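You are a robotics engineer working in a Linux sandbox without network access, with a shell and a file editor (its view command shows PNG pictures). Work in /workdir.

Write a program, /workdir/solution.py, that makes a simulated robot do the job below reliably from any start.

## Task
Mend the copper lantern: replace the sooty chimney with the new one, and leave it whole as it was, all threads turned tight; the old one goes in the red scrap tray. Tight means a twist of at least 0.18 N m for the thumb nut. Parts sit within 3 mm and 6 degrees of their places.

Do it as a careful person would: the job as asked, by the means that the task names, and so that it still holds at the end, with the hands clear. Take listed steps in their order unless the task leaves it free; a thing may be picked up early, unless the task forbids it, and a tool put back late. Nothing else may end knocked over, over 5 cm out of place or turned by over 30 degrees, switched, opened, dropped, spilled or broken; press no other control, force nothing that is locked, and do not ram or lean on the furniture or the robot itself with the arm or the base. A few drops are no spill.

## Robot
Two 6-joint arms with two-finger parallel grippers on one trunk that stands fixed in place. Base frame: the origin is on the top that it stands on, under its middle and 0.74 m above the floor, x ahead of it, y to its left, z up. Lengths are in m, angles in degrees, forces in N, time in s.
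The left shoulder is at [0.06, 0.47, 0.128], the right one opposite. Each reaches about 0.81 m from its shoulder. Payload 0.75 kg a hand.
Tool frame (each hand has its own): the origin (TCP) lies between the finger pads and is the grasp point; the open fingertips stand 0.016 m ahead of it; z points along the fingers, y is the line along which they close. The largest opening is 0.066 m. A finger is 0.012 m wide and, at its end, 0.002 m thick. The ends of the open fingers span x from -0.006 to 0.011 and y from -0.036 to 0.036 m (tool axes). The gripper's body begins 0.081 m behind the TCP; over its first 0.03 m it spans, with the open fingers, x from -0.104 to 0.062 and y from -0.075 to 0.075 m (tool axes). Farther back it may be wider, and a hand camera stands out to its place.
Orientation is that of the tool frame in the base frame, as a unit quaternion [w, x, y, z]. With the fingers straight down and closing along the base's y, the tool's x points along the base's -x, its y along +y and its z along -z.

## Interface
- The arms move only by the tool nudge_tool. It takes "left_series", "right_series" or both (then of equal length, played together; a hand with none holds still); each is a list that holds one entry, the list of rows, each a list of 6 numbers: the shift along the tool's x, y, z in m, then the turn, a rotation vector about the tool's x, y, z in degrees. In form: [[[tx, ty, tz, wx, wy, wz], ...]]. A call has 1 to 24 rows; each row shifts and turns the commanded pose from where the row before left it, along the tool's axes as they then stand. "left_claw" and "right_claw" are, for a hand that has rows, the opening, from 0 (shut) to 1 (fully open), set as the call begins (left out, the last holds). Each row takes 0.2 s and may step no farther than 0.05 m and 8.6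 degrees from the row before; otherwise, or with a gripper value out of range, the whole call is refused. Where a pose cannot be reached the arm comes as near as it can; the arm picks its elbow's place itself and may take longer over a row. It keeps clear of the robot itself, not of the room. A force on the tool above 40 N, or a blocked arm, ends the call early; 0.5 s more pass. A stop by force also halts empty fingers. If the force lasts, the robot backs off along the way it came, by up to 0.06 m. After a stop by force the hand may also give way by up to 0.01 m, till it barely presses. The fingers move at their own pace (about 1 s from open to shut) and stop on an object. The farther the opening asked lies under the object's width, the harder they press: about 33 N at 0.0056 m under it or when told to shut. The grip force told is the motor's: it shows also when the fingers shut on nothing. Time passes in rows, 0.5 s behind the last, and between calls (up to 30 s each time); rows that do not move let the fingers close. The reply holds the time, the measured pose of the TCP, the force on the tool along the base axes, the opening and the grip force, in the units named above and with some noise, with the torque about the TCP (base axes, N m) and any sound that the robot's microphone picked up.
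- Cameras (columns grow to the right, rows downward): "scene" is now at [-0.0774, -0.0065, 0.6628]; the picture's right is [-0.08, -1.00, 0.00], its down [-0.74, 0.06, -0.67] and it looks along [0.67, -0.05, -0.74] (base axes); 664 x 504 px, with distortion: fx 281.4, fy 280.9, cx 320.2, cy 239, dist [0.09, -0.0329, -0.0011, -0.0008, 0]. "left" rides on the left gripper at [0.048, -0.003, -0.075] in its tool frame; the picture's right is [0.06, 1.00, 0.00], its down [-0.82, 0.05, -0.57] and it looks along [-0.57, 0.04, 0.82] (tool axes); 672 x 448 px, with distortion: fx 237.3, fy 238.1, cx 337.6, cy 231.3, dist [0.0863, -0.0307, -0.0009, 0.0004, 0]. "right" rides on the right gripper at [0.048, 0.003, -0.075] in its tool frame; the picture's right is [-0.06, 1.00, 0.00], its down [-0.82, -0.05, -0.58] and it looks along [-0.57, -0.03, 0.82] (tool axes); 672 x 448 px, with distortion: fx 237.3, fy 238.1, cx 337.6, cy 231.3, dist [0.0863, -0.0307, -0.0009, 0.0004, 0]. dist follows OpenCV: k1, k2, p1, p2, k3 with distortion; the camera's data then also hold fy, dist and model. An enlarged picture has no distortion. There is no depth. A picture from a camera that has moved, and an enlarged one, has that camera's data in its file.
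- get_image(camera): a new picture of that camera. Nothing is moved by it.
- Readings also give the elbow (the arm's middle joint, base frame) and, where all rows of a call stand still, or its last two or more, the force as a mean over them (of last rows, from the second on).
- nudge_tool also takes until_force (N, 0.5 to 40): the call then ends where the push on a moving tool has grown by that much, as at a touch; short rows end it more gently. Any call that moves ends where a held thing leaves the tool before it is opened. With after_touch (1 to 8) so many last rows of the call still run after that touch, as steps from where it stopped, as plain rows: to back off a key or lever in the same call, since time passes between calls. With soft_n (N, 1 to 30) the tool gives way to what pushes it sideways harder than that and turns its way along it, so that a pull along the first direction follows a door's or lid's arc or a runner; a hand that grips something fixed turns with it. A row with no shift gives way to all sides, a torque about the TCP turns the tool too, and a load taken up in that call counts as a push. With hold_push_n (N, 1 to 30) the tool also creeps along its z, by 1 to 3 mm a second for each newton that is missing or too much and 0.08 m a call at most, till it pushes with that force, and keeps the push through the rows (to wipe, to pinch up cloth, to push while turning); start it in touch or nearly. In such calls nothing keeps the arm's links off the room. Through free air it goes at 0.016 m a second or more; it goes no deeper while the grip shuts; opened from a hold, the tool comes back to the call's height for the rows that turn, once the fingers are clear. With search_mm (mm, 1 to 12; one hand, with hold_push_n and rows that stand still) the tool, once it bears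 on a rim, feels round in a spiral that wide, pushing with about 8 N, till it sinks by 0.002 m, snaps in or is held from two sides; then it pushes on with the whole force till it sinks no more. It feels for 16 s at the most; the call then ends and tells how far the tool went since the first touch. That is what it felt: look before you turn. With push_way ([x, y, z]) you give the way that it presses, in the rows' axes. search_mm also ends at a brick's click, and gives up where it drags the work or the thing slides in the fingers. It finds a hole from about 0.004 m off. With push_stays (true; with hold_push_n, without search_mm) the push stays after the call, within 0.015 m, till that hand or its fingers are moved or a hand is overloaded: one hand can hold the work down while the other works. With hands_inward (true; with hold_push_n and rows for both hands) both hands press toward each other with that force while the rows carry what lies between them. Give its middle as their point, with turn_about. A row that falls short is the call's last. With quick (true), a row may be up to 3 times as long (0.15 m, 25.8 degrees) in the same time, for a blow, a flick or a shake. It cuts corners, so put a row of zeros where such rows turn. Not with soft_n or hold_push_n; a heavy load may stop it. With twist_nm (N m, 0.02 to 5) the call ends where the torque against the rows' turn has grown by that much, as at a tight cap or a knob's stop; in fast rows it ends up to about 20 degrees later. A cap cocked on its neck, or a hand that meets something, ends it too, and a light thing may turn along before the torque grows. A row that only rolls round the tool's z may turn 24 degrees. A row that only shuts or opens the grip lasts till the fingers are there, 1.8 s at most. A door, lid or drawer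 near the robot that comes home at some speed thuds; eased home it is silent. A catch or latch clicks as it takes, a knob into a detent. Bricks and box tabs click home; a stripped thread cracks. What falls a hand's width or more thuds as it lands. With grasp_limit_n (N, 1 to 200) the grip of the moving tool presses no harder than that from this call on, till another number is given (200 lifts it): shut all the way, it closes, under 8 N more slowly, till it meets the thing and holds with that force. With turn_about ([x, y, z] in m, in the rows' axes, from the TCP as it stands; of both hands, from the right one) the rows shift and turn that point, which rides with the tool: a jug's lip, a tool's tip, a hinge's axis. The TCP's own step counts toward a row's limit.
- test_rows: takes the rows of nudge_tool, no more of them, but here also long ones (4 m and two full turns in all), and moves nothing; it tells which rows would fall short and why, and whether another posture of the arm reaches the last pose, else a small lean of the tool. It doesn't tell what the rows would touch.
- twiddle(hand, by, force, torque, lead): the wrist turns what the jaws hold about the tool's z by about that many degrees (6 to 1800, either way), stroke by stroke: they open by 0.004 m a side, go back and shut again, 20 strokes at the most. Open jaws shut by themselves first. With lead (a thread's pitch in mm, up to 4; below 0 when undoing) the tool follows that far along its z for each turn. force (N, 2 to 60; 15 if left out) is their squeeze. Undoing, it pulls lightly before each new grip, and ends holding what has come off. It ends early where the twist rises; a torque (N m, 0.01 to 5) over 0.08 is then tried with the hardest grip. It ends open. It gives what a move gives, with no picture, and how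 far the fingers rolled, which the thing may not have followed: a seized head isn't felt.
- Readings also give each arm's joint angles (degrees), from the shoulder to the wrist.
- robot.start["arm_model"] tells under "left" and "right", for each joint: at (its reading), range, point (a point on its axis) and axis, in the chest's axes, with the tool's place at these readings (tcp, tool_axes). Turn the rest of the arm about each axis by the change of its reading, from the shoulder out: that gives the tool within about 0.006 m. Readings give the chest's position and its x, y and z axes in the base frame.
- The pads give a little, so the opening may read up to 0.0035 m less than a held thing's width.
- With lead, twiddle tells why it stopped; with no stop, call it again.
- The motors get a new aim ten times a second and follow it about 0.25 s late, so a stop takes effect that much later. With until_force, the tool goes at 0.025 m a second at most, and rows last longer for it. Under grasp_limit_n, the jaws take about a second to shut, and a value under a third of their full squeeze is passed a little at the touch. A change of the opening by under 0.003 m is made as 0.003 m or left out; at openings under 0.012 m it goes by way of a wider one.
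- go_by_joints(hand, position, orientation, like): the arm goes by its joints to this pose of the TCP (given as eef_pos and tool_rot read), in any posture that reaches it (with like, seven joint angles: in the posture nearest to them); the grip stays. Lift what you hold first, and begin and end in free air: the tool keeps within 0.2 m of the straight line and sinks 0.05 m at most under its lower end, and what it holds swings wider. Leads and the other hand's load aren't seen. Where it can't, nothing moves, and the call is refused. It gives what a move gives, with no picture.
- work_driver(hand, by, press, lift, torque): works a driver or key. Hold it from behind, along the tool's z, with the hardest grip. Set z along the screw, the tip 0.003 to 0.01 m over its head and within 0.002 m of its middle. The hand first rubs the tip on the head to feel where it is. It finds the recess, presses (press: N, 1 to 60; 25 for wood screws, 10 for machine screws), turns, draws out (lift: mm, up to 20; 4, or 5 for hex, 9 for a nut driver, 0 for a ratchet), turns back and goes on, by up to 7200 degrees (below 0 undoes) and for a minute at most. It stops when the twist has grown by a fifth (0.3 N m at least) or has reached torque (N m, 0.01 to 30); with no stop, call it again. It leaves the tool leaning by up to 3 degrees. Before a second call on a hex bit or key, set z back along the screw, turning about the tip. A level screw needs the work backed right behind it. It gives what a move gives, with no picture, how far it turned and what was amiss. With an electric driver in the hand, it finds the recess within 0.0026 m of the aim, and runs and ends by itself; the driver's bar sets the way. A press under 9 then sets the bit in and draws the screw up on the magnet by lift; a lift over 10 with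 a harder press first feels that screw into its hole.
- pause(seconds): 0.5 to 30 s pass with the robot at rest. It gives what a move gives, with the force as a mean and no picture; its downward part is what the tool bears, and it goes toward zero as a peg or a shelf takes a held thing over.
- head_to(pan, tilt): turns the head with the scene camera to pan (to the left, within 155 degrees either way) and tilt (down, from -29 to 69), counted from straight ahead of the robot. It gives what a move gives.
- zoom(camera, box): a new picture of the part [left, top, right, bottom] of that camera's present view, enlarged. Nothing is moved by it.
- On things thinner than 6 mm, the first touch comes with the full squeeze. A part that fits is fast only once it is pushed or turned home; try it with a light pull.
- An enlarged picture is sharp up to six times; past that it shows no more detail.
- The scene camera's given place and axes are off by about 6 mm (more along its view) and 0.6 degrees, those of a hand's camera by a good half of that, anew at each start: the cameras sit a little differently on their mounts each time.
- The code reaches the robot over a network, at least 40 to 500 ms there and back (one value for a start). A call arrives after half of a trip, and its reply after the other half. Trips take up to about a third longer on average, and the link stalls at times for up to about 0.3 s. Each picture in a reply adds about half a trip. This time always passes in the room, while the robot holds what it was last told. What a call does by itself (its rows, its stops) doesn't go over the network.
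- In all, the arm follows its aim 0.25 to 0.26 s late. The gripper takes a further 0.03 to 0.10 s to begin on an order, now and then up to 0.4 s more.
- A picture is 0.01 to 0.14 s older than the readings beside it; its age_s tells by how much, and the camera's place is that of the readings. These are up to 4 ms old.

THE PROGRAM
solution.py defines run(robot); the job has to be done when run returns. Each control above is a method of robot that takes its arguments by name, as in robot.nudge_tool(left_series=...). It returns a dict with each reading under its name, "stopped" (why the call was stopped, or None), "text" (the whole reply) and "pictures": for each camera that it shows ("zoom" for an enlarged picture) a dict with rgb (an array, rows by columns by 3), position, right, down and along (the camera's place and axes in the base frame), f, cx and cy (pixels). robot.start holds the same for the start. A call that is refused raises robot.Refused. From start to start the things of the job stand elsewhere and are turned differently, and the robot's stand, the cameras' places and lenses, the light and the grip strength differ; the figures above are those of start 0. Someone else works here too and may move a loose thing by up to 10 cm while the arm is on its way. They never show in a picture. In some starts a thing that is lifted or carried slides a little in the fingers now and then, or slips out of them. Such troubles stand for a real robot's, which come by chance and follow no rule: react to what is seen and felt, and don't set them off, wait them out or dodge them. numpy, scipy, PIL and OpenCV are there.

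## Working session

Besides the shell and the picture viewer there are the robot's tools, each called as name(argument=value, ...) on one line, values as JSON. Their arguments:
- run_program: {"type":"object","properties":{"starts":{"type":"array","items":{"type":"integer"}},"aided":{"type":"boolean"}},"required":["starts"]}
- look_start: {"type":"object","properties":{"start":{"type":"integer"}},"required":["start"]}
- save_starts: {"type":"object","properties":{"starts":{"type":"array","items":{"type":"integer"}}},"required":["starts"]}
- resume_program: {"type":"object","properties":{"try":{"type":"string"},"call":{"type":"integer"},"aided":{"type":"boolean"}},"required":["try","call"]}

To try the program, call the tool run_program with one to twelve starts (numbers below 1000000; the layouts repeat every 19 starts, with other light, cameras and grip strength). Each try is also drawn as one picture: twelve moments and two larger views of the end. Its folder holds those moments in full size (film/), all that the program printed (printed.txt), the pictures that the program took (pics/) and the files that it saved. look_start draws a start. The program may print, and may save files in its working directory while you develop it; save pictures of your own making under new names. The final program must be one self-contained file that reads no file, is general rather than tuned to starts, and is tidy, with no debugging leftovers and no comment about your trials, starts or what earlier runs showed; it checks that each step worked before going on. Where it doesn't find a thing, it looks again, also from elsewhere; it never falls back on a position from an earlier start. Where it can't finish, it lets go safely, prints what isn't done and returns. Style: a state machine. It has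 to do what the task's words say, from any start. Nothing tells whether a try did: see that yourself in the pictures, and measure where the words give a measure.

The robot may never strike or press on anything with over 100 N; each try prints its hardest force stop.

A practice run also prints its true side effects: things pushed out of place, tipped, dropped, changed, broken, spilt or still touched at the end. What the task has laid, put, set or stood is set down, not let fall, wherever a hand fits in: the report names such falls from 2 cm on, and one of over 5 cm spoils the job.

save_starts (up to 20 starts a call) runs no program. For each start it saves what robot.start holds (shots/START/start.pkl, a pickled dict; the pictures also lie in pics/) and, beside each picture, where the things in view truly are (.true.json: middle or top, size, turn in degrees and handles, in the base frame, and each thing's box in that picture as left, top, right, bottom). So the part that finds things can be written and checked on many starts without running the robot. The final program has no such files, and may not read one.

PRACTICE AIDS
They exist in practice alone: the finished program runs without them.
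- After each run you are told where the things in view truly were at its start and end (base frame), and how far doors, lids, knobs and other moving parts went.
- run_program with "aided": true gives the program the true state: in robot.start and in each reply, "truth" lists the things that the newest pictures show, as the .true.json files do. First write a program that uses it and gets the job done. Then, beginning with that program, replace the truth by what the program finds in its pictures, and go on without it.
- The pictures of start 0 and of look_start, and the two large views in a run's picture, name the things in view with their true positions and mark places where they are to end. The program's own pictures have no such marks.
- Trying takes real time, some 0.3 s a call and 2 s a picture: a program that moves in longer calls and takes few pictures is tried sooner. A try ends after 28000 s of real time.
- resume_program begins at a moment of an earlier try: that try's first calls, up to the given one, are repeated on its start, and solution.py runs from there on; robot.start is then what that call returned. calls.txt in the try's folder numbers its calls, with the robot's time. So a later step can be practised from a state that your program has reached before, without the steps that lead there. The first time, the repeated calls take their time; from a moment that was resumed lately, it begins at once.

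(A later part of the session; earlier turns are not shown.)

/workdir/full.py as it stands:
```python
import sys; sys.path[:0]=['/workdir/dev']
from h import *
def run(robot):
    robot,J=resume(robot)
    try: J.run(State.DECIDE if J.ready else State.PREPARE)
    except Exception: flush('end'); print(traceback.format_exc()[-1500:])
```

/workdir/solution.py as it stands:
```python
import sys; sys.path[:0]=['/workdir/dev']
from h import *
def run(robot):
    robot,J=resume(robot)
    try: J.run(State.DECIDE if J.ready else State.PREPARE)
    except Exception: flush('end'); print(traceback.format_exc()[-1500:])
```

```bash
cd /workdir && cat src/d_arm.py src/e_world.py
```

```text
from c_vision import *
# ----------------------------------------------------------------------------
# The arms
# ----------------------------------------------------------------------------

JOINTS = [0, 1, 3, 4, 5, 6]
WIDEST = 66 * MM
LEAST_ELBOW = 20 * DEG
USUAL_SAG = np.radians([0, 1.0, 0.9, 0, -0.1, 0])

# How far the joints may truly be off their readings (variances): throughout, and from posture to posture.
LASTING_ERROR = np.diag(np.radians([0, 0.6, 0.7, 2.5, 2.2, 1.7]) ** 2)
PASSING_ERROR = np.diag(np.radians([0, 0.15, 0.15, 0.4, 0.4, 0.4]) ** 2)


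class Trouble(Exception):
    """A step did not work out."""


class Chain:
    """The kinematics of one arm whose joints are off their readings by offsets."""

    def __init__(self, start, name):
        model, chest = start["arm_model"][name], np.array(start["chest position"])
        self.rest, self.offsets = np.radians(model["at"])[JOINTS], np.zeros(6)
        self.low, self.high = (np.radians(model["range"])[JOINTS] + [2 * DEG, -2 * DEG]).T
        self.low[2] = LEAST_ELBOW
        self.points = np.array(model["point"])[JOINTS] + chest
        self.axes = unit(np.array(model["axis"])[JOINTS])
        self.tool = pose(model["tcp"] + chest, Rotation.from_matrix(np.array(model["tool_axes"]).T).as_matrix())
        self.shoulder, elbow, wrist = self.points[[1, 2, 4]]
        self.lengths = norm(elbow - self.shoulder), norm(wrist - elbow)
        self.wrist = apply(inv(self.tool), wrist)
        self.zero = self.rest[:3] - self.angles_to(wrist)

    def angles_to(self, wrist):
        way, (a, b) = wrist - self.shoulder, self.lengths
        d = norm(way)
        return np.array([self.axes[0, 2] * bearing(way),
                         np.arccos(way[2] / d) - np.arccos((a * a + d * d - b * b) / (2 * a * d)),
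                         np.arccos((d * d - a * a - b * b) / (2 * a * b))])

    def links(self, joints):
        """The tool's pose, and a point on each joint's axis and its direction."""
        T, points, axes = np.eye(4), [], []
        for point, axis, angle in zip(self.points, self.axes, joints + self.offsets - self.rest):
            points.append(apply(T, point))
            axes.append(T[:3, :3] @ axis)
            turn = rot(axis * angle)
            T = T @ pose(point - turn @ point, turn)
        return T @ self.tool, np.array(points), np.array(axes)

    def forward(self, joints):
        return self.links(joints)[0]

    def jacobian(self, joints, point=(0, 0, 0)):
        T, points, axes = self.links(joints)
        return np.vstack([np.cross(axes, apply(T, point) - points).T, axes.T])

    def spare_reach(self, target):
        return sum(self.lengths) - norm(apply(target, self.wrist) - self.shoulder)

    def inverse(self, target):
        """The joints that reach the target, elbow up, or None."""
        if not 0 < self.spare_reach(target) < 0.48:
            return None
        joints = np.r_[self.zero + self.angles_to(apply(target, self.wrist)), 0, 0, 0]
        straight, _, axes = self.links(joints - self.offsets)
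        signs = np.sign(np.einsum("ij,ji->i", axes[3:], straight[:3, [2, 1, 2]]))
        joints[3:] = signs * Rotation.from_matrix(straight[:3, :3].T @ target[:3, :3]).as_euler("ZYZ")
        if abs(joints[3]) > 130 * DEG:
            joints[3:] = wrap(joints[3:] * [1, -1, 1] + [np.pi, 0, np.pi])
        joints -= self.offsets
        joints += np.linalg.lstsq(self.jacobian(joints), gap(self.forward(joints), target), rcond=1e-3)[0]
        return joints if np.all((joints > self.low) & (joints < self.high)) else None


class Arm:
    """Drives one arm. Each joint rests within its play of aim + sag; both are learnt as it moves."""

    def __init__(self, robot, name):
        self.robot, self.name = robot, name
        self.motors, self.chain = Chain(robot.start, name), Chain(robot.start, name)
        self.take(robot.start)
        self.aim = self.joints - USUAL_SAG
        self.sag = USUAL_SAG.copy()
        self.play = np.radians([0.3, 0.55, 0.3, 0.1, 0.1, 0.3])
        self.errors = self.next_errors = np.zeros(6), LASTING_ERROR

    def take(self, reply):
        self.reply = reply
        joints = np.radians(reply[self.name + "_joint angles"])[JOINTS]
        miss = reply[self.name + "_eef_pos"] - self.motors.forward(joints)[:3, 3]
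        rate = self.motors.jacobian(joints)[:3]
        self.joints = joints + rate.T @ np.linalg.solve(rate @ rate.T + 0.005 * np.eye(3), miss)
        self.read = self.motors.forward(self.joints)
        self.width, self.squeeze = reply[self.name + "_grip_width"], reply[self.name + "_gripper_force"]
        self.force = np.array(reply[self.name + "_contact_force"])
        self.torque = np.array(reply[self.name + "_wrist_torque"])

    @property
    def tool(self):
        return self.chain.forward(self.joints)

    def correct(self, point, miss):
        """Sets the joints' offsets so that a point that rides with the tool rises and tilts by miss (a Kalman step)."""
        mean, doubt = self.errors
        rates = self.chain.jacobian(self.joints, point)[2:5]
        gain = rates.T @ np.linalg.inv(rates @ (doubt + PASSING_ERROR) @ rates.T)
        step = gain @ (miss + rates @ (self.chain.offsets - mean))
        self.chain.offsets = mean + (doubt + PASSING_ERROR) @ step
        self.next_errors = mean + doubt @ step, doubt - doubt @ gain @ rates @ doubt + 0.03 * PASSING_ERROR

    def move_on(self):
        """Keeps what the last correction in this posture says about the lasting offsets, and drops the rest."""
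        self.errors = self.next_errors
        self.chain.offsets = self.errors[0]

    def joints_for(self, tool):
        joints = self.chain.inverse(tool)
        if joints is None:
            raise Trouble("a pose is out of reach")
        return joints

    def send(self, aims, opening=None, **options):
        """Commands these joint angles, one row each."""
        if opening is not None:
            options[self.name + "_claw"] = float(np.clip(opening / WIDEST, 0, 1))
        for first in range(0, len(aims), 24):
            batch = [self.aim] + list(aims[first:first + 24])
            poses = [self.motors.forward(joints) for joints in batch]
            steps = [inv(a) @ b for a, b in zip(poses, poses[1:])]
            options[self.name + "_series"] = [[np.r_[step[:3, 3], rotvec(step) / DEG].tolist() for step in steps]]
            self.take(self.robot.nudge_tool(**options))
            self.aim = batch[-1]
            if self.reply["stopped"]:
                self.aim = self.joints.copy()
                raise Trouble(self.reply["stopped"])
            if "out of reach" in self.reply["text"]:
                self.aim = self.joints - self.sag
                raise Trouble("the arm fell short of a pose")

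    def resync(self):
        """Commands the present pose outright, so that the aim is known again."""
        read, aim = self.read, self.joints
        x, y, z, w = Rotation.from_matrix(read[:3, :3]).as_quat()
        self.take(self.robot.go_by_joints(hand=self.name, position=read[:3, 3].tolist(), orientation=[w, x, y, z]))
        self.aim, self.sag = aim, USUAL_SAG.copy()

    def learn(self, before):
        moved, lag = self.joints - before, self.joints - self.aim
        share = 0.0 if abs(moved).max() > 5 * DEG else 0.35
        for j in range(6):
            way = np.sign(moved[j]) if abs(moved[j]) > 0.12 * DEG else np.sign(self.sag[j] - lag[j])
            extra = way * (self.sag[j] - lag[j]) - self.play[j]
            if abs(moved[j]) > 0.12 * DEG or extra > 0:
                self.sag[j] -= 0.7 * (1 - share) * way * extra
                self.play[j] = np.clip(self.play[j] + 0.7 * share * extra, 0, 2 * DEG)

    def follow(self, track, **options):
        """Leads the joints along a track of close postures, each aimed at from the far side of its play."""
        before = last = self.joints
        aims = [self.aim]
        for joints in track:
            way = np.sign(joints - last)
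            aims.append(np.where(abs(joints - last) > 1e-6, joints - self.sag + way * self.play, aims[-1]))
            last = joints
        self.send(aims[1:], **options)
        self.learn(before)

    def sweep(self, joints, speed=0.035, **options):
        """Goes to a posture, all joints together."""
        way = joints - self.joints
        rates = [self.chain.jacobian(self.joints + part * way) @ way for part in np.linspace(0, 1, 5)]
        rows = max(max(norm(rate[:3]) / speed, norm(rate[3:]) / (6.5 * DEG)) for rate in rates)
        self.follow([self.joints + part * way for part in eased(rows)], **options)

    def glide(self, target, speed=0.012, **options):
        """Goes to a pose in a straight line."""
        start = self.tool
        way = gap(start, target)
        rows = max(norm(way[:3]) / speed, norm(way[3:]) / (5 * DEG))
        self.follow([self.joints_for(pose(start[:3, 3] + part * way[:3], rot(part * way[3:]) @ start[:3, :3]))
                     for part in eased(rows)], **options)

    def inch(self, target):
        """One small move toward the target, leaving alone the joints that need not move."""
        weights = np.array([1 / (0.2 * MM)] * 2 + [1 / (0.4 * MM)] + [1 / (0.5 * DEG)] * 3)
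        jacobian = weights[:, None] * self.chain.jacobian(self.joints)
        miss = weights * gap(self.tool, target)
        free = np.ones(6, bool)
        for _ in range(2):
            step, part = np.zeros(6), jacobian[:, free]
            step[free] = np.linalg.solve(part.T @ part + np.eye(free.sum()) / (1.5 * DEG) ** 2, part.T @ miss)
            free &= np.abs(step) > 0.03 * DEG
        aim = np.where(step != 0, self.joints + step - self.sag + np.sign(step) * self.play, self.aim)
        self.send([self.aim + 0.7 * (aim - self.aim), aim])

    def settle(self, target, across=0.6 * MM, along=1.0 * MM, tries=8):
        """Closes in on a pose in free air, to within these distances across and along the vertical."""
        for _ in range(tries):
            miss = gap(self.tool, target)
            if norm(miss[:2]) < across and abs(miss[2]) < along and norm(miss[3:]) < 0.8 * DEG:
                return
            before = self.joints
            if norm(miss[:3]) > 6 * MM or norm(miss[3:]) > 3 * DEG:
                self.glide(target)
            else:
                self.inch(target)
                self.learn(before)

    def relax(self, rows=2, **options):
        """Stays, with each joint's aim in the middle of its play so that the tool presses on nothing."""
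        self.send([self.joints - self.sag] * rows, **options)

    def roll(self, angle, rate=20 * DEG, **options):
        count = int(np.ceil(abs(angle) / rate))
        self.send([self.aim + np.eye(6)[5] * angle * (k + 1) / count for k in range(count)], **options)


def eased(rows):
    """Shares of a way that takes about that many rows at full speed, starting and ending gently."""
    speeds = np.r_[0.4, np.ones(max(int(np.ceil(rows - 1)), 0)), 0.5, 0.15]
    return np.cumsum(speeds) / speeds.sum()
from d_arm import *
# ----------------------------------------------------------------------------
# What is where
# ----------------------------------------------------------------------------

BOARD_TOP, TRAY_FLOOR = 10 * MM, 4 * MM
SEEN = 0.57
PINCH = pose([3 * MM, 0, 14 * MM])

# Colours as a View's tones less those of the grey board: the middle, and how far they spread.
COPPER = (-0.1, 0.80, 0.72), (0.90, 0.25, 0.25)
RED = (-0.2, 1.12, 0.48), (0.80, 0.40, 0.17)
BRASS = (0.0, 0.33, 0.87), (0.90, 0.20, 0.30)
AMBER = (0.0, 0.22, 0.47), (0.30, 0.14, 0.27)
GLASS = (0.8, -0.14, -0.08), (0.35, 0.14, 0.12)
SOOT = (-0.85, 0.28, 0.22), (0.95, 0.34, 0.24)


class Part:
    """A thing on the board. A lantern part has a seat on the foot, with play mm to the sides; it is guided over the
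    last entry mm down to that and is clear of it lift mm higher. It is gripped grip mm above its underside, where it
    is width mm wide."""

    doubted = False

    def __init__(self, name, shape, colour, seat=(0, 0), play=0, entry=0, lift=0, grip=0, width=0, squeeze=15, round_=True):
        self.name, self.shape, self.colour, self.squeeze, self.round = name, shape, colour, squeeze, round_
        self.seat = pose([seat[0] * MM, 0, seat[1] * MM])
        self.play, self.entry, self.lift, self.grip, self.width = np.array([play, entry, lift, grip, width]) * MM
        self.opening = min(max(self.width + 13 * MM, 30 * MM), WIDEST)
        self.base, self.local = None, None

    @property
    def known(self):
        return self.local is not None and (self.base is None or self.base.known)

    @property
    def pose(self):
        return self.local if self.base is None else self.base.pose @ self.local

    @property
    def points(self):
        return apply(self.pose, self.shape.points)

    def put(self, local, base=None):
        """Notes that the part has this pose on base (the foot, the tray or a hand) or stands free."""
        self.local, self.base, self.doubted = local, base, False

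    def nearest_seat(self):
        """The pose on the foot that is nearest to the noted one, of those that the part can have in its seat."""
        miss = gap(self.seat, self.local)
        if self.shape is NUT:
            return self.seat @ upright(miss[2] * UP, miss[5])
        return shifted(self.seat, np.clip(miss[:3], -self.play, self.play) * FLAT)

    def grasp(self, yaw, lean):
        """The tool's pose in the part's frame."""
        return pose([0, 0, self.grip], fingers_down(yaw, lean)) @ pose([0, 0, 10 * MM * np.sin(lean) ** 2]) @ inv(PINCH)

    def rests(self):
        """The poses in which the part can rest on a level top, with its middle over the origin."""
        yaws = np.arange(0, 180, 15) * DEG
        turns = [rot(UP * yaw) for yaw in ([0] if self.round else yaws)]
        if self.shape in (CHIMNEY, GLOBE):
            turns += [rot(UP * yaw) @ rot([0, np.pi / 2, 0]) for yaw in yaws]
        return [pose(-turn @ self.shape.middle * FLAT - (self.shape.points @ turn[2]).min() * UP, turn) for turn in turns]


class World:
    def __init__(self):
        self.board = None
        self.foot = Part("lantern", FOOT, COPPER, grip=60, width=5.4, squeeze=60, round_=False)
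        self.tray = Part("scrap tray", TRAY, RED, round_=False)
        self.new = Part("new chimney", CHIMNEY, GLASS, (0, 38), play=3, entry=10, lift=26, grip=58, width=30)
        self.old = Part("sooty chimney", CHIMNEY, SOOT, (0, 38), play=3, entry=10, lift=26, grip=58, width=30)
        self.globe = Part("globe", GLOBE, AMBER, (0, 38), play=2, entry=10, lift=72, grip=70, width=57)
        self.cowl = Part("cowl", COWL, COPPER, (0, 122), play=3.5, entry=6, lift=6, grip=20, width=44)
        self.yoke = Part("yoke", YOKE, BRASS, (0, 162), entry=16, lift=16, grip=3, width=20, squeeze=25, round_=False)
        self.nuts = [Part("thumb nut", NUT, BRASS, (x, 167), entry=11, lift=11, grip=7, width=25, squeeze=25)
                     for x in (-ROD_X, ROD_X)]
        self.parts = [self.foot, self.tray, self.new, self.old, self.globe, self.cowl, self.yoke] + self.nuts
        for part in self.parts[3:]:
            part.put(part.seat, self.foot)

    def group(self, base):
        """A thing with all that stands on it."""
        return [base] + [part for part in self.parts if part.base is base]

    def shapes(self, without=()):
        return [(part.shape, part.pose) for part in self.parts if part.known and part not in without]

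    def inset(self, place):
        """How far a place lies within the board's edges."""
        return (BOARD_SIZE / 2 - abs(apply(inv(self.board), place)[:2])).min()

    def level(self, place):
        """The height at which a thing rests at that place."""
        return BOARD_TOP + TRAY_FLOOR if self.in_tray(place) else BOARD_TOP * (self.inset(place) > -10 * MM)

    def in_tray(self, place):
        return self.tray.known and np.all(abs(apply(inv(self.tray.pose), place)[:2]) < TRAY.points.max(0)[:2] - 8 * MM)


def clearance(movers, obstacles):
    """The least distance between two lists of (shape, pose), and from the first down to the board."""
    least = FAR
    for shape, T in movers:
        middle = apply(T, shape.middle)
        least = min(least, (shape.points @ T[2, :3]).min() + T[2, 3] - BOARD_TOP + 6 * MM)
        for other, U in obstacles:
            if norm(apply(U, other.middle) - middle) < shape.radius + other.radius + least:
                between = inv(U) @ T
                least = min(least, other.distance(apply(between, shape.points)),
                            shape.distance(apply(inv(between), other.points)))
    return least


def levelled(T, motion):
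    """The pose T, moved only by the level shift and the turn about the vertical that are in motion."""
    return upright([*(motion @ T)[:2, 3], T[2, 3]], rotvec(motion)[2]) @ pose(axes=T)


def find_board(view):
    """The pose of the board: the grey oblong with the most wood around it, or None."""
    pitch = 5 * MM
    places = (grid(1.2, 1.6, pitch) + [0.35, 0, BOARD_TOP]).reshape(241, 321, 3)
    warmth = cv2.remap(view.tones[..., 2].copy(), view.project(places).astype(np.float32), None, cv2.INTER_LINEAR)
    cells = grid(0.76, 0.76, pitch)
    found = []
    for yaw in np.arange(0, 180, 2) * DEG:
        inset = (BOARD_SIZE / 2 - abs(cells @ rot(UP * yaw))[:, :2]).min(1).reshape(153, 153)
        inside, around = (inset > 0) & (inset < 40 * MM), (inset < 0) & (inset > -20 * MM)
        score = cv2.filter2D(warmth, -1, around / around.sum() - inside / inside.sum(), borderType=cv2.BORDER_CONSTANT)
        found.append((score.max(), upright(places.reshape(-1, 3)[score.argmax()], yaw)))
    score, board = max(found, key=lambda f: f[0])
    return board if score > 0.12 else None


class Search:
    """Looks over the whole board with one camera."""

    def __init__(self, world, camera, cover=()):
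        self.world, self.camera, self.cover = world, camera, list(cover)
        self.view = camera.picture(apply(world.board, BOARD.points), 70 * MM)
        self.tones = self.view.tones - self.view.tone_at(apply(world.board, grid(*BOARD_SIZE * 0.9, 20 * MM)))

    def patches(self, part, others):
        """Where the part's colour shows, and where other things would hide it."""
        middle, spread = part.colour
        hidden = self.view.silhouette([thing for thing in others if thing[0] is not TRAY or part.colour is COPPER])
        return ((((self.tones - middle) / spread) ** 2).sum(2) < 1).astype(np.uint8) * (1 - hidden), hidden

    def misses(self, part):
        """Whether the part's place is in plain view and the part is not there."""
        coloured, hidden = self.patches(part, self.world.shapes(without=[part]) + self.cover)
        inside = self.view.silhouette([(part.shape, part.pose)])
        if (inside * hidden).sum() >= 0.4 * inside.sum() or not self.view.shows(part.points).all():
            return False
        score, T = self.view.match((coloured + 0.3 * hidden).astype(np.float32), part.shape, part.pose)
        return score < 0.2 or norm(gap(part.pose, T)[:2]) > 20 * MM

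    def guesses(self, part, others):
        """Poses in which the part would explain a patch of its colour, with how well; the best first."""
        view = self.view
        coloured, hidden = self.patches(part, others)
        likeness = (coloured + 0.3 * hidden).astype(np.float32)
        height = BOARD_TOP + min(part.shape.middle[2], 30 * MM)
        places = []
        for mask in (coloured * view.silhouette([(BOARD, self.world.board)]), coloured):
            _, _, stats, centres = cv2.connectedComponentsWithStats(cv2.morphologyEx(mask, cv2.MORPH_OPEN, np.ones((3, 3))))
            for place in view.on_level(centres[1 + np.argsort(-stats[1:, cv2.CC_STAT_AREA])[:6]], height):
                if self.world.inset(place) > -0.12 and all(norm(place - other) > 10 * MM for other in places):
                    places.append(place)
        found = [view.match(likeness, part.shape, shifted(rest, place * FLAT + self.world.level(place) * UP))
                 for place in places for rest in part.rests()]
        return sorted((f for f in found if f[0] > 0.25), key=lambda f: -f[0])

    def find(self, part):
        """Notes where the part is and gives True, if it is in sight."""
        group = self.world.group(part)
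        others = self.world.shapes(without=group) + self.cover
        shown = [(part.shape, np.eye(4))] + [(p.shape, p.local) for p in group[1:] if p.shape is not CHIMNEY]
        guesses = self.guesses(part, others)
        for _ in range(3):
            if not guesses:
                break
            best, place = guesses[0]
            here = [norm(apply(T - place, part.shape.middle)) < 30 * MM for _, T in guesses]
            view = self.camera.picture(apply(place, part.shape.points), 25 * MM)
            fits = []
            for score, T in (guess for guess, near in zip(guesses, here) if near and guess[0] > 0.75 * best):
                turn = 0 if part.round and tilt(T) < 0.1 else 8 * DEG
                motion, share = view.fit([(shape, T @ local) for shape, local in shown], others,
                                         pose(apply(T, part.shape.middle)), [8 * MM, 8 * MM, 0, 0.3 * DEG, 0.3 * DEG, turn], 8 * MM, 1)
                fits.append((share, score, levelled(T, motion)))
            share, _, T = max(fits, key=lambda fit: fit[0] + fit[1])
            if share > SEEN - 0.1 * (part.colour in (GLASS, AMBER)):
                part.put(T)
                return True
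            guesses = [guess for guess, near in zip(guesses, here) if not near]
        return False
```

```bash
cd /workdir && cat src/a_geom.py src/b_shapes.py src/c_vision.py
```

```text
"""Mends the copper lantern: takes it apart, scraps the sooty chimney, fits the new one and builds it up again."""
from collections import Counter
from enum import Enum, auto

import cv2
import numpy as np
from scipy.spatial import ConvexHull, cKDTree
from scipy.spatial.transform import Rotation

MM = 0.001
DEG = np.pi / 180
UP = np.array([0.0, 0.0, 1.0])
FLAT = np.array([1.0, 1.0, 0.0])


# ----------------------------------------------------------------------------
# Poses (4 x 4 matrices; m and radians)
# ----------------------------------------------------------------------------

def rot(vector):
    return cv2.Rodrigues(np.array(vector, float))[0]


def rotvec(matrix):
    return Rotation.from_matrix(matrix[:3, :3]).as_rotvec()


def pose(place=(0, 0, 0), axes=None):
    T = np.eye(4)
    T[:3, 3] = place
    if axes is not None:
        T[:3, :3] = axes[:3, :3]
    return T


def inv(T):
    return pose(-T[:3, :3].T @ T[:3, 3], T[:3, :3].T)


def apply(T, points):
    return np.asarray(points, float) @ T[:3, :3].T + T[:3, 3]


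def shifted(T, by):
    return pose(T[:3, 3] + by, T)


def norm(vector):
    return float(np.linalg.norm(vector))


def unit(vectors):
    return vectors / np.maximum(np.linalg.norm(vectors, axis=-1, keepdims=True), 1e-12)


def wrap(angle, period=2 * np.pi):
    return (angle + period / 2) % period - period / 2


def bearing(vector):
    return float(np.arctan2(vector[1], vector[0]))


def tilt(T):
    return float(np.arccos(np.clip(T[2, 2], -1, 1)))


def upright(place, yaw=0.0):
    return pose(place, rot(UP * yaw))


def fingers_down(yaw, lean=0.0):
    """Tool axes with the camera facing along yaw and the fingers leaning that way from straight down."""
    return rot(UP * yaw) @ rot([0, -lean, 0]) @ np.diag([-1.0, 1.0, -1.0])


def gap(start, end):
    """The shift and the turn, in the base's axes, that lead from one pose to another."""
    return np.r_[end[:3, 3] - start[:3, 3], rotvec(end[:3, :3] @ start[:3, :3].T)]


def grid(length, width, pitch):
    """Level points all over a rectangle around the origin."""
    xs, ys = (np.linspace(-size / 2, size / 2, round(size / pitch) + 1) for size in (length, width))
    return np.array([[x, y, 0.0] for x in xs for y in ys])
from a_geom import *
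# ----------------------------------------------------------------------------
# Shapes of the things (mm; each has its origin in the middle of its underside)
# ----------------------------------------------------------------------------

FAR = 0.04


def circle(radius, z, x=0.0, sides=32):
    a = np.arange(sides) * 2 * np.pi / sides
    return np.stack([x + radius * np.cos(a), radius * np.sin(a), np.full(sides, float(z))], 1)


def oblong(length, width, radius, z):
    corners = circle(radius / np.cos(np.pi / 16), z, sides=16) @ rot(UP * np.pi / 16)
    return corners + np.sign(corners) * [length / 2 - radius, width / 2 - radius, 0]


def rim(radius, z, x=0.0, sides=32):
    points = circle(radius, z, x, sides)
    return np.vstack([points, points[:1]]), UP


def lathe(profile, x=0.0, sides=32):
    return np.vstack([circle(radius, z, x, sides) for radius, z in profile])


def block(length, width, bottom, top, x=0.0, y=0.0):
    return np.array([[x + i * length / 2, y + j * width / 2, z] for i in (-1, 1) for j in (-1, 1) for z in (bottom, top)])


def hoop(radius, wire, z):
    section = circle(wire, 0, radius, 10)
    cuts = [section @ rot([0, k * np.pi / 6, 0]).T + [0, 0, z] for k in range(13)]
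    return [np.vstack(pair) for pair in zip(cuts, cuts[1:])]


class Shape:
    """Convex solids, lines on their faces (each with its face's normal), and masks: solids without useful edges."""

    def __init__(self, solids, lines=(), masks=(), crease=40):
        self.solids = [points * MM for points in (*solids, *masks)]
        self.hulls, edges = [], []
        for k, points in enumerate(self.solids):
            hull = ConvexHull(points)
            middle = hull.points.mean(0)
            planes = hull.equations[np.unique(hull.equations.round(5), axis=0, return_index=True)[1]]
            self.hulls.append((middle, np.linalg.norm(hull.points - middle, axis=1).max(), planes))
            for i, neighbours in enumerate(hull.neighbors):
                for j in neighbours[neighbours > i]:
                    n0, n1 = hull.equations[i, :3], hull.equations[j, :3]
                    if n0 @ n1 < 0.99999:
                        a, b = np.intersect1d(hull.simplices[i], hull.simplices[j])
                        shown = k < len(solids)
                        edges.append((hull.points[a], hull.points[b], n0 * shown, n1 * shown, n0 @ n1 < np.cos(crease * DEG)))
        for points, normal in lines:
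            edges += [(a * MM, b * MM, normal, normal, True) for a, b in zip(points, points[1:])]
        self.a, self.b, self.n0, self.n1, self.sharp = (np.array(column) for column in zip(*edges))
        points = np.vstack([np.linspace(a, b, int(norm(b - a) / (5 * MM)) + 2) for a, b in zip(self.a, self.b)])
        points = points[np.argsort(-np.linalg.norm(points - points.mean(0), axis=1))]
        self.top = points[:, 2].max()
        self.middle = (points.min(0) + points.max(0)) / 2
        self.radius = np.linalg.norm(points - self.middle, axis=1).max()
        self.points = points[np.unique((points / (5 * MM)).round(), axis=0, return_index=True)[1]]

    def distance(self, points):
        """How far, at least, the nearest of these points lies outside the shape."""
        least = FAR
        for middle, radius, planes in self.hulls:
            near = points[np.linalg.norm(points - middle, axis=1) < radius + least]
            if len(near):
                least = min(least, (near @ planes[:, :3].T + planes[:, 3]).max(1).min())
        return least

    def outline(self, eye):
        """The ends of the edges that show from eye (in the shape's frame)."""
        front0 = np.einsum("ij,ij->i", self.n0, eye - self.a) > 0
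        front1 = np.einsum("ij,ij->i", self.n1, eye - self.a) > 0
        shown = (front0 != front1) | (self.sharp & front0)
        return self.a[shown], self.b[shown]

    def hides(self, eye, points, grow):
        """Which of the points lie behind this shape, grown by that much."""
        hidden = np.zeros(len(points), bool)
        rays = points - eye
        ways = unit(rays)
        for middle, radius, planes in self.hulls:
            near = np.flatnonzero(np.linalg.norm(np.cross(ways, middle - eye), axis=1) < radius + 2 * abs(grow))
            height = planes[:, :3] @ eye + planes[:, 3] - grow
            rate = rays[near] @ planes[:, :3].T
            at = -height / np.where(np.abs(rate) < 1e-12, 1e-12, rate)
            enters = np.where(rate < 0, at, 0).max(1, initial=0)
            leaves = np.where(rate >= 0, at, 1).min(1, initial=1)
            hidden[near[enters < leaves]] = True
        return hidden


ROD_X = 50
FOOT = Shape([lathe([(65, 0), (66, 4), (62.7, 30), (58.1, 38)], sides=48), lathe([(22.2, 38), (22.2, 48)])]
             + [lathe([(2.7, 38), (2.87, 176.8), (2.2, 178)], x, 16) for x in (-ROD_X, ROD_X)],
             [rim(17.7, 48)], [lathe([(7, 38), (7, 48), (3, 58)], sides=8)], crease=45)
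CHIMNEY = Shape([lathe([(15.85, 0), (15.85, 72)])], [rim(12.7, 72)])
GLOBE = Shape([lathe([(28.4, 0), (28.4, 90)])], [rim(24, 90)])
COWL = Shape([lathe([(29.5, 6), (29.5, 9), (21.9, 11.9)], sides=40),
              lathe([(21.9, 11.9), (22, 29.3), (19, 37), (3, 40)], sides=40)], [], [lathe([(22.5, 0), (22.5, 6)], sides=16)])
YOKE = Shape([np.vstack([block(124, 19.9, 0.5, 4.5), block(123, 18.9, 0, 5)])],
             [rim(3.6, 5, x, 20) for x in (-ROD_X, ROD_X)], hoop(12.5, 3.3, 20), crease=60)
NUT = Shape([lathe([(6.5, 0), (6.5, 5)], sides=12), lathe([(13, 5), (13, 15)], sides=12)], [rim(3.2, 15, sides=12)])

FINGER_EDGE = np.array([[12.7, 10.9, -5], [8.4, 1.6, 16], [8.4, -0.15, 16], [-1.5, -0.15, 16], [-16.6, 4.2, -26]])
FINGER_BODY = [np.vstack([FINGER_EDGE, [[-1.5, 1.6, 16], [16, 3, -20], [16, 18, -20], [-28, 7, -58], [-28, 36, -58], [16, 7, -58], [16, 36, -58]]]),
               np.array([[x, y, z] for x, z in ((16, -20), (25, -28), (31, -42), (30, -66), (0, -66)) for y in (4, 36)], float)]
FINGER_EDGES = {side: Shape([], [(FINGER_EDGE * [1, side, 1], np.array([1.0, 0, 0]))]) for side in (-1, 1)}
FINGERS = {side: Shape([points * [1, side, 1] for points in FINGER_BODY]) for side in (-1, 1)}
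PALM = Shape([block(72, 150, -111, -81), block(104, 56, -135, -81, -52), block(30, 28, -110, -66, 47), block(70, 66, -225, -111)])
FOREARM = Shape([block(50, 56, 0, 320), block(72, 48, 190, 270, 11)])
TRAY_WALL = [oblong(130 - 2 * inset, 100 - 2 * inset, 10.5 - inset, z) for inset, z in ((0, 3), (0, 24), (2.6, 24.5), (2.6, 3))]
TRAY = Shape([np.vstack([oblong(125, 95, 8, 0), TRAY_WALL[0]])], [(np.vstack([ring, ring[:1]]), UP) for ring in TRAY_WALL[1:3]],
             [np.vstack([ring[[k - 1, k]] for ring in TRAY_WALL]) for k in range(16)], crease=120)
MAST = Shape([lathe([(55, 0), (55, 60)], sides=12), lathe([(35, 60), (35, 600)], sides=8)])
ARM_BASE = Shape([lathe([(125, 0), (125, 25)], sides=8), lathe([(80, 25), (80, 80), (50, 170)], sides=8)])
BOARD_SIZE = np.array([620, 330]) * MM
BOARD = Shape([block(*BOARD_SIZE / MM, -1, 0)])
from b_shapes import *
# ----------------------------------------------------------------------------
# Seeing: shapes are fitted to the edges in a picture
# ----------------------------------------------------------------------------

class View:
    """A picture without distortion, and the pose of its camera (x right, y down, z along)."""

    def __init__(self, picture):
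        rgb = np.ascontiguousarray(picture["rgb"], np.uint8)
        self.f, self.centre = float(picture["f"]), np.array([picture["cx"], picture["cy"]], float)
        if picture.get("dist") is not None:
            lens = np.array([[self.f, 0, self.centre[0]], [0, picture["fy"], self.centre[1]], [0, 0, 1]])
            plain = lens.copy()
            plain[1, 1] = self.f
            rgb = cv2.undistort(rgb, lens, np.array(picture["dist"], float), None, plain)
        axes = np.array([picture["right"], picture["down"], picture["along"]], float).T
        self.pose = pose(picture["position"], Rotation.from_matrix(axes).as_matrix())
        self.rgb = rgb
        self.size = np.array(rgb.shape[1::-1])
        level = np.log(cv2.GaussianBlur(rgb.astype(np.float32), (0, 0), 0.9) + 20)
        r, g, b = cv2.split(level)
        self.tones = cv2.merge([(r + g + b) / 3, 1.5 * (r - g), (r + g) / 2 - b])

    def project(self, points):
        local = apply(inv(self.pose), points)
        return self.f * local[..., :2] / np.maximum(local[..., 2:], 1e-4) + self.centre

    def on_level(self, pixels, z):
        """Where the rays through these pixels meet the level plane at height z."""
        flat = (np.asarray(pixels, float) - self.centre) / self.f
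        rays = np.concatenate([flat, np.ones(flat.shape[:-1] + (1,))], -1) @ self.pose[:3, :3].T
        return self.pose[:3, 3] + rays * (z - self.pose[2, 3]) / np.minimum(rays[..., 2:], -1e-3)

    def shows(self, points, border=4):
        pixels = self.project(points)
        return np.all((pixels > border) & (pixels < self.size - 1 - border), -1)

    def tone_at(self, points):
        columns, rows = self.project(points[self.shows(points)]).astype(int).T
        return np.median(self.tones[rows, columns], 0)

    def silhouette(self, things):
        mask = np.zeros(self.size[::-1], np.uint8)
        for shape, T in things:
            for points in shape.solids:
                pixels = np.clip(self.project(apply(T, points)), -9999, 9999).round().astype(np.int32)
                cv2.fillConvexPoly(mask, cv2.convexHull(pixels), 1)
        return mask

    def match(self, likeness, shape, T):
        """Slides a shape on its level to where likeness is high within its silhouette and low around it."""
        inside = cv2.morphologyEx(self.silhouette([(shape, T)]), cv2.MORPH_OPEN, np.ones((3, 3)))
        if not inside.any():
            return 0.0, T
        reach = int(np.sqrt(inside.sum()) / 2) + 2
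        around = cv2.dilate(inside, np.ones((reach | 1, reach | 1))) - inside
        x, y, w, h = cv2.boundingRect(around | inside)
        template = (inside / inside.sum() - around / max(around.sum(), 1))[y:y + h, x:x + w].astype(np.float32)
        window = np.pad(likeness, reach)[y:y + h + 2 * reach, x:x + w + 2 * reach]
        _, score, _, corner = cv2.minMaxLoc(cv2.matchTemplate(window, template, cv2.TM_CCORR))
        place = self.on_level(self.project(T[:3, 3]) + corner - reach, T[2, 3])
        return score, pose(place, T)

    def edge_points(self, things, others=(), spacing=5.0):
        """Points on the visible edges of things, a list of (shape, pose), with the edges' directions."""
        eye = self.pose[:3, 3]
        points, ways = [], []
        for shape, T in things:
            a, b = (apply(T, ends) for ends in shape.outline(apply(inv(T), eye)))
            length = np.minimum(np.linalg.norm(self.project(a) - self.project(b), axis=1), 1500)
            total = np.cumsum(length)
            marks = np.arange(spacing / 2, total[-1] if len(total) else 0, spacing)
            k = np.searchsorted(total, marks)
            points.append(b[k] + (a[k] - b[k]) * ((total[k] - marks) / length[k])[:, None])
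            ways.append(unit(b[k] - a[k]))
        points, ways = np.vstack(points), np.vstack(ways)
        keep = self.shows(points)
        points, ways = points[keep], ways[keep]
        for group, grow in ((things, -0.1 * MM), (others, 0.7 * MM)):
            for shape, T in group:
                keep = ~shape.hides(apply(inv(T), eye), apply(inv(T), points), grow)
                points, ways = points[keep], ways[keep]
        return points, ways

    def normals(self, points, ways):
        pixels = self.project(points)
        along = unit(self.project(points + 0.1 * MM * ways) - pixels)
        return pixels, along[:, ::-1] * [1, -1]

    def steps_across(self, pixels, normals, reach):
        """For each pixel, the offsets along its normal and the strengths of the tone steps there."""
        offsets = np.arange(-reach - 2, reach + 3, dtype=float)
        grid = pixels[:, None] + normals[:, None] * offsets[None, :, None]
        side = (normals[:, ::-1] * [1, -1])[:, None]
        tones = sum(cv2.remap(self.tones, (grid + k * side).astype(np.float32), None, cv2.INTER_LINEAR,
                              borderMode=cv2.BORDER_REPLICATE) for k in (-2, 0, 2)) / 3
        slope = np.linalg.norm(tones[:, 2:] - tones[:, :-2], axis=2) / 2
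        before, here, after = slope[:, :-2], slope[:, 1:-1], slope[:, 2:]
        peak = (here >= before) & (here > after) & (here > 0.012)
        fine = np.clip(0.5 * (before - after) / np.minimum(before - 2 * here + after, -1e-9), -0.5, 0.5)
        return offsets[2:-2] + fine, np.where(peak, here / (here + 0.03), 0)

    def best_shifts(self, pixels, normals, reach, count):
        """The shifts in the picture, up to reach pixels, that lay these edge pixels best on the picture's edges."""
        scale = int(np.clip(reach // 20, 2, 4))
        small = cv2.resize(self.tones, None, fx=1 / scale, fy=1 / scale, interpolation=cv2.INTER_AREA)
        gx, gy = cv2.Sobel(small, -1, 1, 0, scale=1 / 8), cv2.Sobel(small, -1, 0, 1, scale=1 / 8)
        xx, yy, xy = (gx * gx).sum(2), (gy * gy).sum(2), (gx * gy).sum(2)
        field = cv2.GaussianBlur(cv2.merge([xx - yy, 2 * xy]) / (xx + yy + 0.03 ** 2)[..., None], (0, 0), 1.0)
        r = int(reach // scale) + 1
        field = np.pad(field, ((r, r), (r, r), (0, 0)))
        score = np.zeros((2 * r + 1, 2 * r + 1), np.float32)
        cells = np.clip(((pixels + 0.5) // scale).astype(int), 0, np.array(small.shape[1::-1]) - 1)
        for (u, v), (nx, ny) in zip(cells, normals):
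            patch = field[v:v + 2 * r + 1, u:u + 2 * r + 1]
            score += patch[..., 0] * (nx * nx - ny * ny) + patch[..., 1] * (2 * nx * ny)
        peaks = np.argwhere(score >= cv2.dilate(score, np.ones((5, 5))))
        peaks = peaks[np.argsort(-score[peaks[:, 0], peaks[:, 1]])[:count]]
        return (peaks[:, ::-1] - r) * float(scale)

    def refine(self, things, others, frame, spread, move, widths):
        """Improves move, a shift and turn of things in the axes of frame; gives it with the share of edges met."""
        share, count = 0.0, 0
        for width in widths:
            M = frame @ pose(move[:3], rot(move[3:])) @ inv(frame)
            points, ways = self.edge_points([(shape, M @ T) for shape, T in things], others)
            count = len(points)
            if count < 12:
                return move, 0.0, count
            pixels, normals = self.normals(points, ways)
            offsets, strength = self.steps_across(pixels, normals, int(2.5 * width + 1))
            rate = self.rates(apply(inv(M @ frame), points), frame, move)
            rate = np.einsum("ik,ikj->ij", normals, rate)
            step = np.zeros(6)
            for sigma in width * np.array([1.0, 0.85, 0.7, 0.6]):
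                likely = strength * np.exp(-0.5 * ((offsets - (rate @ step)[:, None]) / sigma) ** 2)
                total = likely.sum(1) + 1e-9
                aim = (likely * offsets).sum(1) / total
                weight = total / (total + 0.15) / (2 * sigma) ** 2
                normal = rate.T @ (rate * weight[:, None]) + np.diag(spread ** -2.0)
                step = np.linalg.solve(normal, rate.T @ (weight * aim) - move * spread ** -2.0)
            move = move + step
            miss = (offsets - (rate @ step)[:, None]) / 1.5
            share = float((np.minimum(strength / 0.45, 1) * np.exp(-0.5 * miss ** 2)).max(1).mean())
        return move, share, count

    def rates(self, local, frame, move):
        """How the pixels of these points change with each of the six numbers of move."""
        def pixels(m):
            return self.project(apply(frame @ pose(m[:3], rot(m[3:])), local))
        now = pixels(move)
        return np.stack([(pixels(move + 1e-5 * e) - now) / 1e-5 for e in np.eye(6)], -1)

    def fit(self, things, others, frame, spread, search=0.0, guesses=3):
        """Moves things as one body onto the picture's edges.

        spread is how far they may shift along (m) and turn about (rad) the axes of frame; search is how far
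        off (m) they may be across the view. Gives the motion and the share of their edges that were found.
        """
        spread = np.maximum(np.array(spread, float), 1e-6)
        starts = [np.zeros(6)]
        points, ways = self.edge_points(things, others)
        if len(points) < 12:
            return np.eye(4), 0.0
        if search:
            depth = np.median(apply(inv(self.pose), points)[:, 2])
            rate = self.rates(apply(inv(frame), points), frame, starts[0]).reshape(-1, 6)
            normal = rate.T @ rate / len(points) + np.diag(spread ** -2.0) * 25
            for shift in self.best_shifts(*self.normals(points, ways), min(search * self.f / depth, 250), guesses):
                if norm(shift) > 4:
                    starts.append(np.linalg.solve(normal, rate.T @ np.tile(shift, len(points)) / len(points)))
        tries = [self.refine(things, others, frame, spread, move, (7, 4, 2.5, 1.6)) for move in starts]
        move = max(tries, key=lambda t: t[1] * min(1.0, 1.5 * t[2] / len(points)))[0]
        move, share, _ = self.refine(things, others, frame, spread, move, (2.0, 1.3, 1.1))
        return frame @ pose(move[:3], rot(move[3:])) @ inv(frame), share


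class Camera:
    def __init__(self, robot, name):
        self.robot, self.name = robot, name
        self.lens, self.error = View(robot.start["pictures"][name]), np.zeros(3)

    def picture(self, points, margin):
        """An enlarged picture that takes in these points."""
        lens = self.lens
        points = np.vstack([points + margin * way for way in np.vstack([np.eye(3), -np.eye(3)])])
        pixels = (lens.project(points) - lens.centre) * 1.04 + lens.centre
        middle = (pixels.min(0) + pixels.max(0)) / 2
        low = np.clip(np.minimum(pixels.min(0), middle - [60, 40]), [70, 0], lens.size - [190, 80])
        high = np.clip(pixels.max(0), low + [120, 80], lens.size - [70, 0])
        view = View(self.robot.zoom(camera=self.name, box=[int(x) for x in (*low, *high)])["pictures"]["zoom"])
        view.pose = shifted(view.pose, self.error)
        return view
```

```bash
cd /workdir && cat dev/h.py; cat ov.sh tw.sh lg.sh build.py
```

```text
"""Dev harness: traces hands, saves overlays, checkpoints."""
import sys,pickle,time,traceback; sys.path[:0]=['/workdir/src','/workdir/dev']
from g_job import *
import c_vision
from rec import Rec
from PIL import Image
np.set_printoptions(suppress=True,linewidth=200,precision=1)
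LIMIT=float(open('/workdir/dev/limit').read())
S=dict(k=0,fits=[],views=None,robot=None)
def f6(g): return np.r_[g[:3]/MM,g[3:]/DEG].round(1)
def wrapm(cls,name,after=None,before=None):
    f=getattr(cls,name)
    def g(self,*a,**k):
        if before: before(self,*a,**k)
        r=None
        try: r=f(self,*a,**k); return r
        finally:
            if after: after(self,r,*a,**k)
    setattr(cls,name,g)
def sent(A,r,aims,opening=None,**o):
    assert A.reply['time']<S.setdefault('t0',A.reply['time'])+LIMIT,'time limit'
    R=A.reply; who=[f.name for f in traceback.extract_stack() if f.name not in('g','sent','follow','inch')][-2:]
    ex=[l for l in R['text'].split('\n') if not l.startswith(('left_','right_','time','chest','head','right joints','left joints'))]
    print(f"  #{S['robot'].n} {R['time']} {A.name[0]} {'/'.join(who)} {len(aims)}",(A.tool[:3,3]/MM).round(1),'lag',((A.joints-A.aim)/DEG).round(1),'F',A.force,'Tz',A.torque[2],'w',round(A.width/MM,1),*ex)
def fitted(v,r,things,others,frame,spread,search=0,*a,**k):
    if r is not None: S['fits'].append((v,v.pose.copy(),things,others,frame,spread,search,r))
def flush(tag):
    F=S['fits']; S['fits']=[]
    if not F: return
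    v=F[-1][0]; im=v.rgb.copy(); keep=v.pose; best={}
    for f in F:
        key=tuple(id(t[0]) for t in f[2])
        if f[0] is v and (key not in best or f[-1][1]>best[key][-1][1]): best[key]=f
    rec=[]
    for (_,P,things,others,frame,spread,search,(M,sh)),col in zip(best.values(),[(0,255,0),(0,255,255),(255,0,255)]*3):
        v.pose=P; p,_=v.edge_points([(s,M@T) for s,T in things],others,spacing=5)
        for u in np.round(v.project(p)).astype(int): im[u[1],u[0]]=col
        tag+=f' {sh:.2f}'; print('      fit',S['k'],len(p),round(sh,2),f6(gap(frame,M@frame)))
        nm=lambda L:[(NAMES.get(id(s)),T) for s,T in L]
        rec.append(dict(pose=P,things=nm(things),others=nm(others),frame=frame,spread=spread,search=search,M=M,share=sh))
    v.pose=keep
    cv2.putText(im,f"{S['k']} {tag}",(3,14),0,0.5,(255,255,0),1)
    Image.fromarray(im).save(f"o{S['k']:03d}.jpg",quality=92,subsampling=0)
    pickle.dump(dict(k=S['k'],tag=tag,call=S['robot'].n,png=cv2.imencode('.png',v.rgb)[1],f=v.f,centre=v.centre,fits=rec),S['views']); S['views'].flush()
    S['k']+=1
def looked(A,r,part,*a,**k):
    flush(part.name); t=getattr(S['robot'],'last',{}).get('truth')
    if t:
        p=A.held or part; L=[x for x in (t['things'] if isinstance(t,dict) else t) if 'centre' in x]; c=apply(p.pose,p.shape.middle)
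        M=sorted([x for x in L if p.name in x['name'] and 'leaf' not in x['name']],key=lambda x:norm(c-x['centre']))[:1]+[x for x in L if x['name']=='lantern foot' and p is not A.world.foot]
        print('      true',*[(np.array(x['centre'])/MM).astype(int) for x in M])
    print('    look',part.name,(part.pose[:3,3]/MM).round(1),round(bearing(part.pose[:3,0])/DEG,1),'dq',(A.chain.offsets[1:]/DEG).round(1),
      *(['held',(A.held.local[:3,3]/MM).round(1),(A.held.local[:2,2]/DEG).round(1),'to seat',f6(gap(A.held.seat,inv(A.world.foot.pose)@A.held.pose))[:3]] if A.held else []),*(['local',f6(gap(part.seat,part.local))[:3],round(tilt(part.local)/DEG,1)] if part.base is A.world.foot else []))
import b_shapes
NAMES={id(v):k for k,v in vars(b_shapes).items() if isinstance(v,Shape)}
for k in(-1,1): NAMES[id(FINGERS[k])]=f'FINGERS[{k}]'; NAMES[id(FINGER_EDGES[k])]=f'FINGER_EDGES[{k}]'
wrapm(Arm,'send',sent); wrapm(View,'fit',fitted); wrapm(Hand,'look',looked)
wrapm(Hand,'calibrate',lambda A,r:(flush('calib'),print('calib',f6(gap(A.given,A.mount)))))
def t0(*a,**k): S['t']=time.process_time()
wrapm(Hand,'travel',lambda A,r,*a,**k:print('    travel',round(time.process_time()-S['t'],1),'s'),t0)
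wrapm(Hand,'pick',None,lambda A,p,y,l:print('PICK',p.name,(p.pose[:3,3]/MM).round(),'yaw',round(wrap(bearing((p.pose@p.grasp(y,0))[:3,0])+np.pi-A.outward(p.pose))/DEG),'lean',round(l/DEG)))
wrapm(Hand,'place',None,lambda A,g,y,b=None:print('PLACE',A.held.name,(g[:3,3]/MM).round(),b and b.name,'yaw',round(wrap(bearing(((b.pose@g) if b else g)[:3,0])+y-A.outward((b.pose@g) if b else g))/DEG)))
for n in('pull','push'): wrapm(Hand,n,None,lambda A,g:print('SLIDE',(A.world.foot.pose[:3,3]/MM).round(),'to',(g[:3,3]/MM).round()))
for n in('unscrew','run_down','tighten'):
    if hasattr(Hand,n): wrapm(Hand,n,None,lambda A,p,*a,n=n:print(n.upper(),round(p.seat[0,3]/MM)))
wrapm(Search,'find',lambda s,r,p:(flush('find '+p.name),print('FIND',p.name,r,(p.pose[:3,3]/MM).round() if r else '',round(tilt(p.pose)/DEG) if r else '')))
wrapm(Camera,'picture',None,lambda *a:flush('-'))
class P(pickle.Pickler):
    def persistent_id(s,o):
        if o is S['robot']: return 'robot'
        if isinstance(o,Shape): return NAMES[id(o)]
class U(pickle.Unpickler):
    def persistent_load(s,n): return S['robot'] if n=='robot' else eval(n)
View.__getstate__=lambda v:{k:x for k,x in vars(v).items() if k not in('rgb','tones')}
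def keep(obj):
    n=S['robot'].n; P(open(f'{n}.st','wb')).dump(obj); print('KEEP',n)
def begin(robot,state=None):
    S['robot']=robot=Rec(robot); sys.stdout=open('dbg.txt','w',buffering=1); S['views']=open('views.pkl','wb'); S['k']=0; S.pop('t0',0); S['rec']=0
    if not state: return robot,None
    robot.n=int(state.split('/')[1])
    return robot,U(open(f'/workdir/runs/{state}.st','rb')).load()
def from_truth(W,robot):
    T={t['name']:t for t in (robot.start['truth']['things'] if isinstance(robot.start['truth'],dict) else robot.start['truth'])}
    for p,n in ((W.foot,'brass yoke'),(W.new,'new chimney'),(W.tray,'scrap')): p.put(upright([*T[n].get('centre',T[n].get('top'))[:2],.01],T[n]['yaw']*DEG))
def snap(R,part,tag='snap'):
    g=R.world.group(part)
    v=R.picture(np.vstack([apply(p.pose,p.shape.points) for p in g]),10*MM)
    v.fit([(p.shape,p.pose) for p in g],R.world.shapes(g)+R.fingers(R.tool,R.width),pose(apply(part.pose,part.shape.middle)),[6*MM]*3+[1*DEG]*3,10*MM); flush(tag+' '+part.name)

def entered(J):
    flush('-')
    if S['robot'] is not None and S.get('views'): keep(J)
wrapm(Job,'decide',lambda J,r:print('=====',r and r.name,J.hand.reply['time'],'cpu',round(time.process_time())),entered)
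for n in('survey','recover','give_up'): wrapm(Job,n,None,lambda J,n=n:print('=====',n,J.hand.reply['time']))
def counted(J):
    S['rec']=S.get('rec',0)+1; assert S['rec']<8,'too many troubles'
wrapm(Job,'recover',None,counted)
wrapm(Search,'misses',lambda s,r,p:r and print('MISSES',p.name))
wrapm(Hand,'turn_nut',lambda A,r,n,a,firm=False:r is not None and print('    twist',round(a/DEG),round(r,3),'h',round(A.above_seat(n)/MM,2)))
def resume(robot):
    import glob
    t=robot.start['time']
    if t<1: robot,_=begin(robot); return robot,Job(robot)
    C=[]
    for f in sorted(glob.glob('/workdir/runs/*/*.st'),reverse=True):
        try: r=U(open(f,'rb')).load().hand.reply
        except Exception: continue
        C.append((max(abs(r['time']-t)-8,0)+300*norm(np.subtract(r['right_eef_pos'],robot.start['right_eef_pos'])),f[14:-3]))
    m,name=min(C,key=lambda c:round(c[0],2)); print('resumed',name,round(m,2))
    robot,J=begin(robot,name)
    for p,q in zip(J.world.parts,World().parts): vars(p).update({k:v for k,v in vars(q).items() if k not in('base','local','doubted')})
    for k,v in dict(ready=True,regrip=False,drags={},tightened=[],troubles=Counter()).items(): vars(J).setdefault(k,v)
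    vars(J.hand).setdefault('free_twists',[])
    return robot,J
#!/bin/bash
# overview of a run
/workdir/lg.sh $1 | grep -E "^(KEEP|=====|PICK|PLACE|SLIDE|MISSES|[A-Z_]+:|Not done|The lantern|Assert|Trace)" | sed -E 's/ cpu [0-9]+//; s/===== //; s/KEEP /#/; s/\.[0-9]?( |\]|$)/\1/g; s/thumb //; s/ lean 0//' | tr '\n' ';' | sed 's/;#/\n#/g'; echo
#!/bin/bash
/workdir/lg.sh $1 | grep -E "twist 6 " | awk '{printf "%s ", $3*1000}'; /workdir/lg.sh $1 | sed -n '/^TIGHTEN/,$p' | grep -E "twist|look th|TIGHTEN|left the|shut" | awk '{ if ($1=="twist") printf "%s%s ", ($2==8?"*":""),$3*1000; else if ($0 ~ /shut/) printf "\n "; else print "\n" $0 }' | grep -vE '^$|====='
#!/bin/bash
cat /workdir/runs/$1*/dbg.txt | tr -s ' ' | sed 's/\[ /[/g; s/ \]/]/g'
import glob,re,sys
out=[]
for f in sorted(glob.glob('/workdir/src/[a-g]_*.py')):
    out.append(re.sub(r'^from [a-g]_\w+ import \*\n','',open(f).read(),flags=re.M).strip('\n'))
open(sys.argv[1] if len(sys.argv)>1 else '/workdir/solution.py','w').write('\n\n\n'.join(out)+'\n')
```

```bash
cd /workdir && cp full.py solution.py && python -c "
import sys; sys.path[:0]=['dev']
import h"
```

```text
(no output)
```

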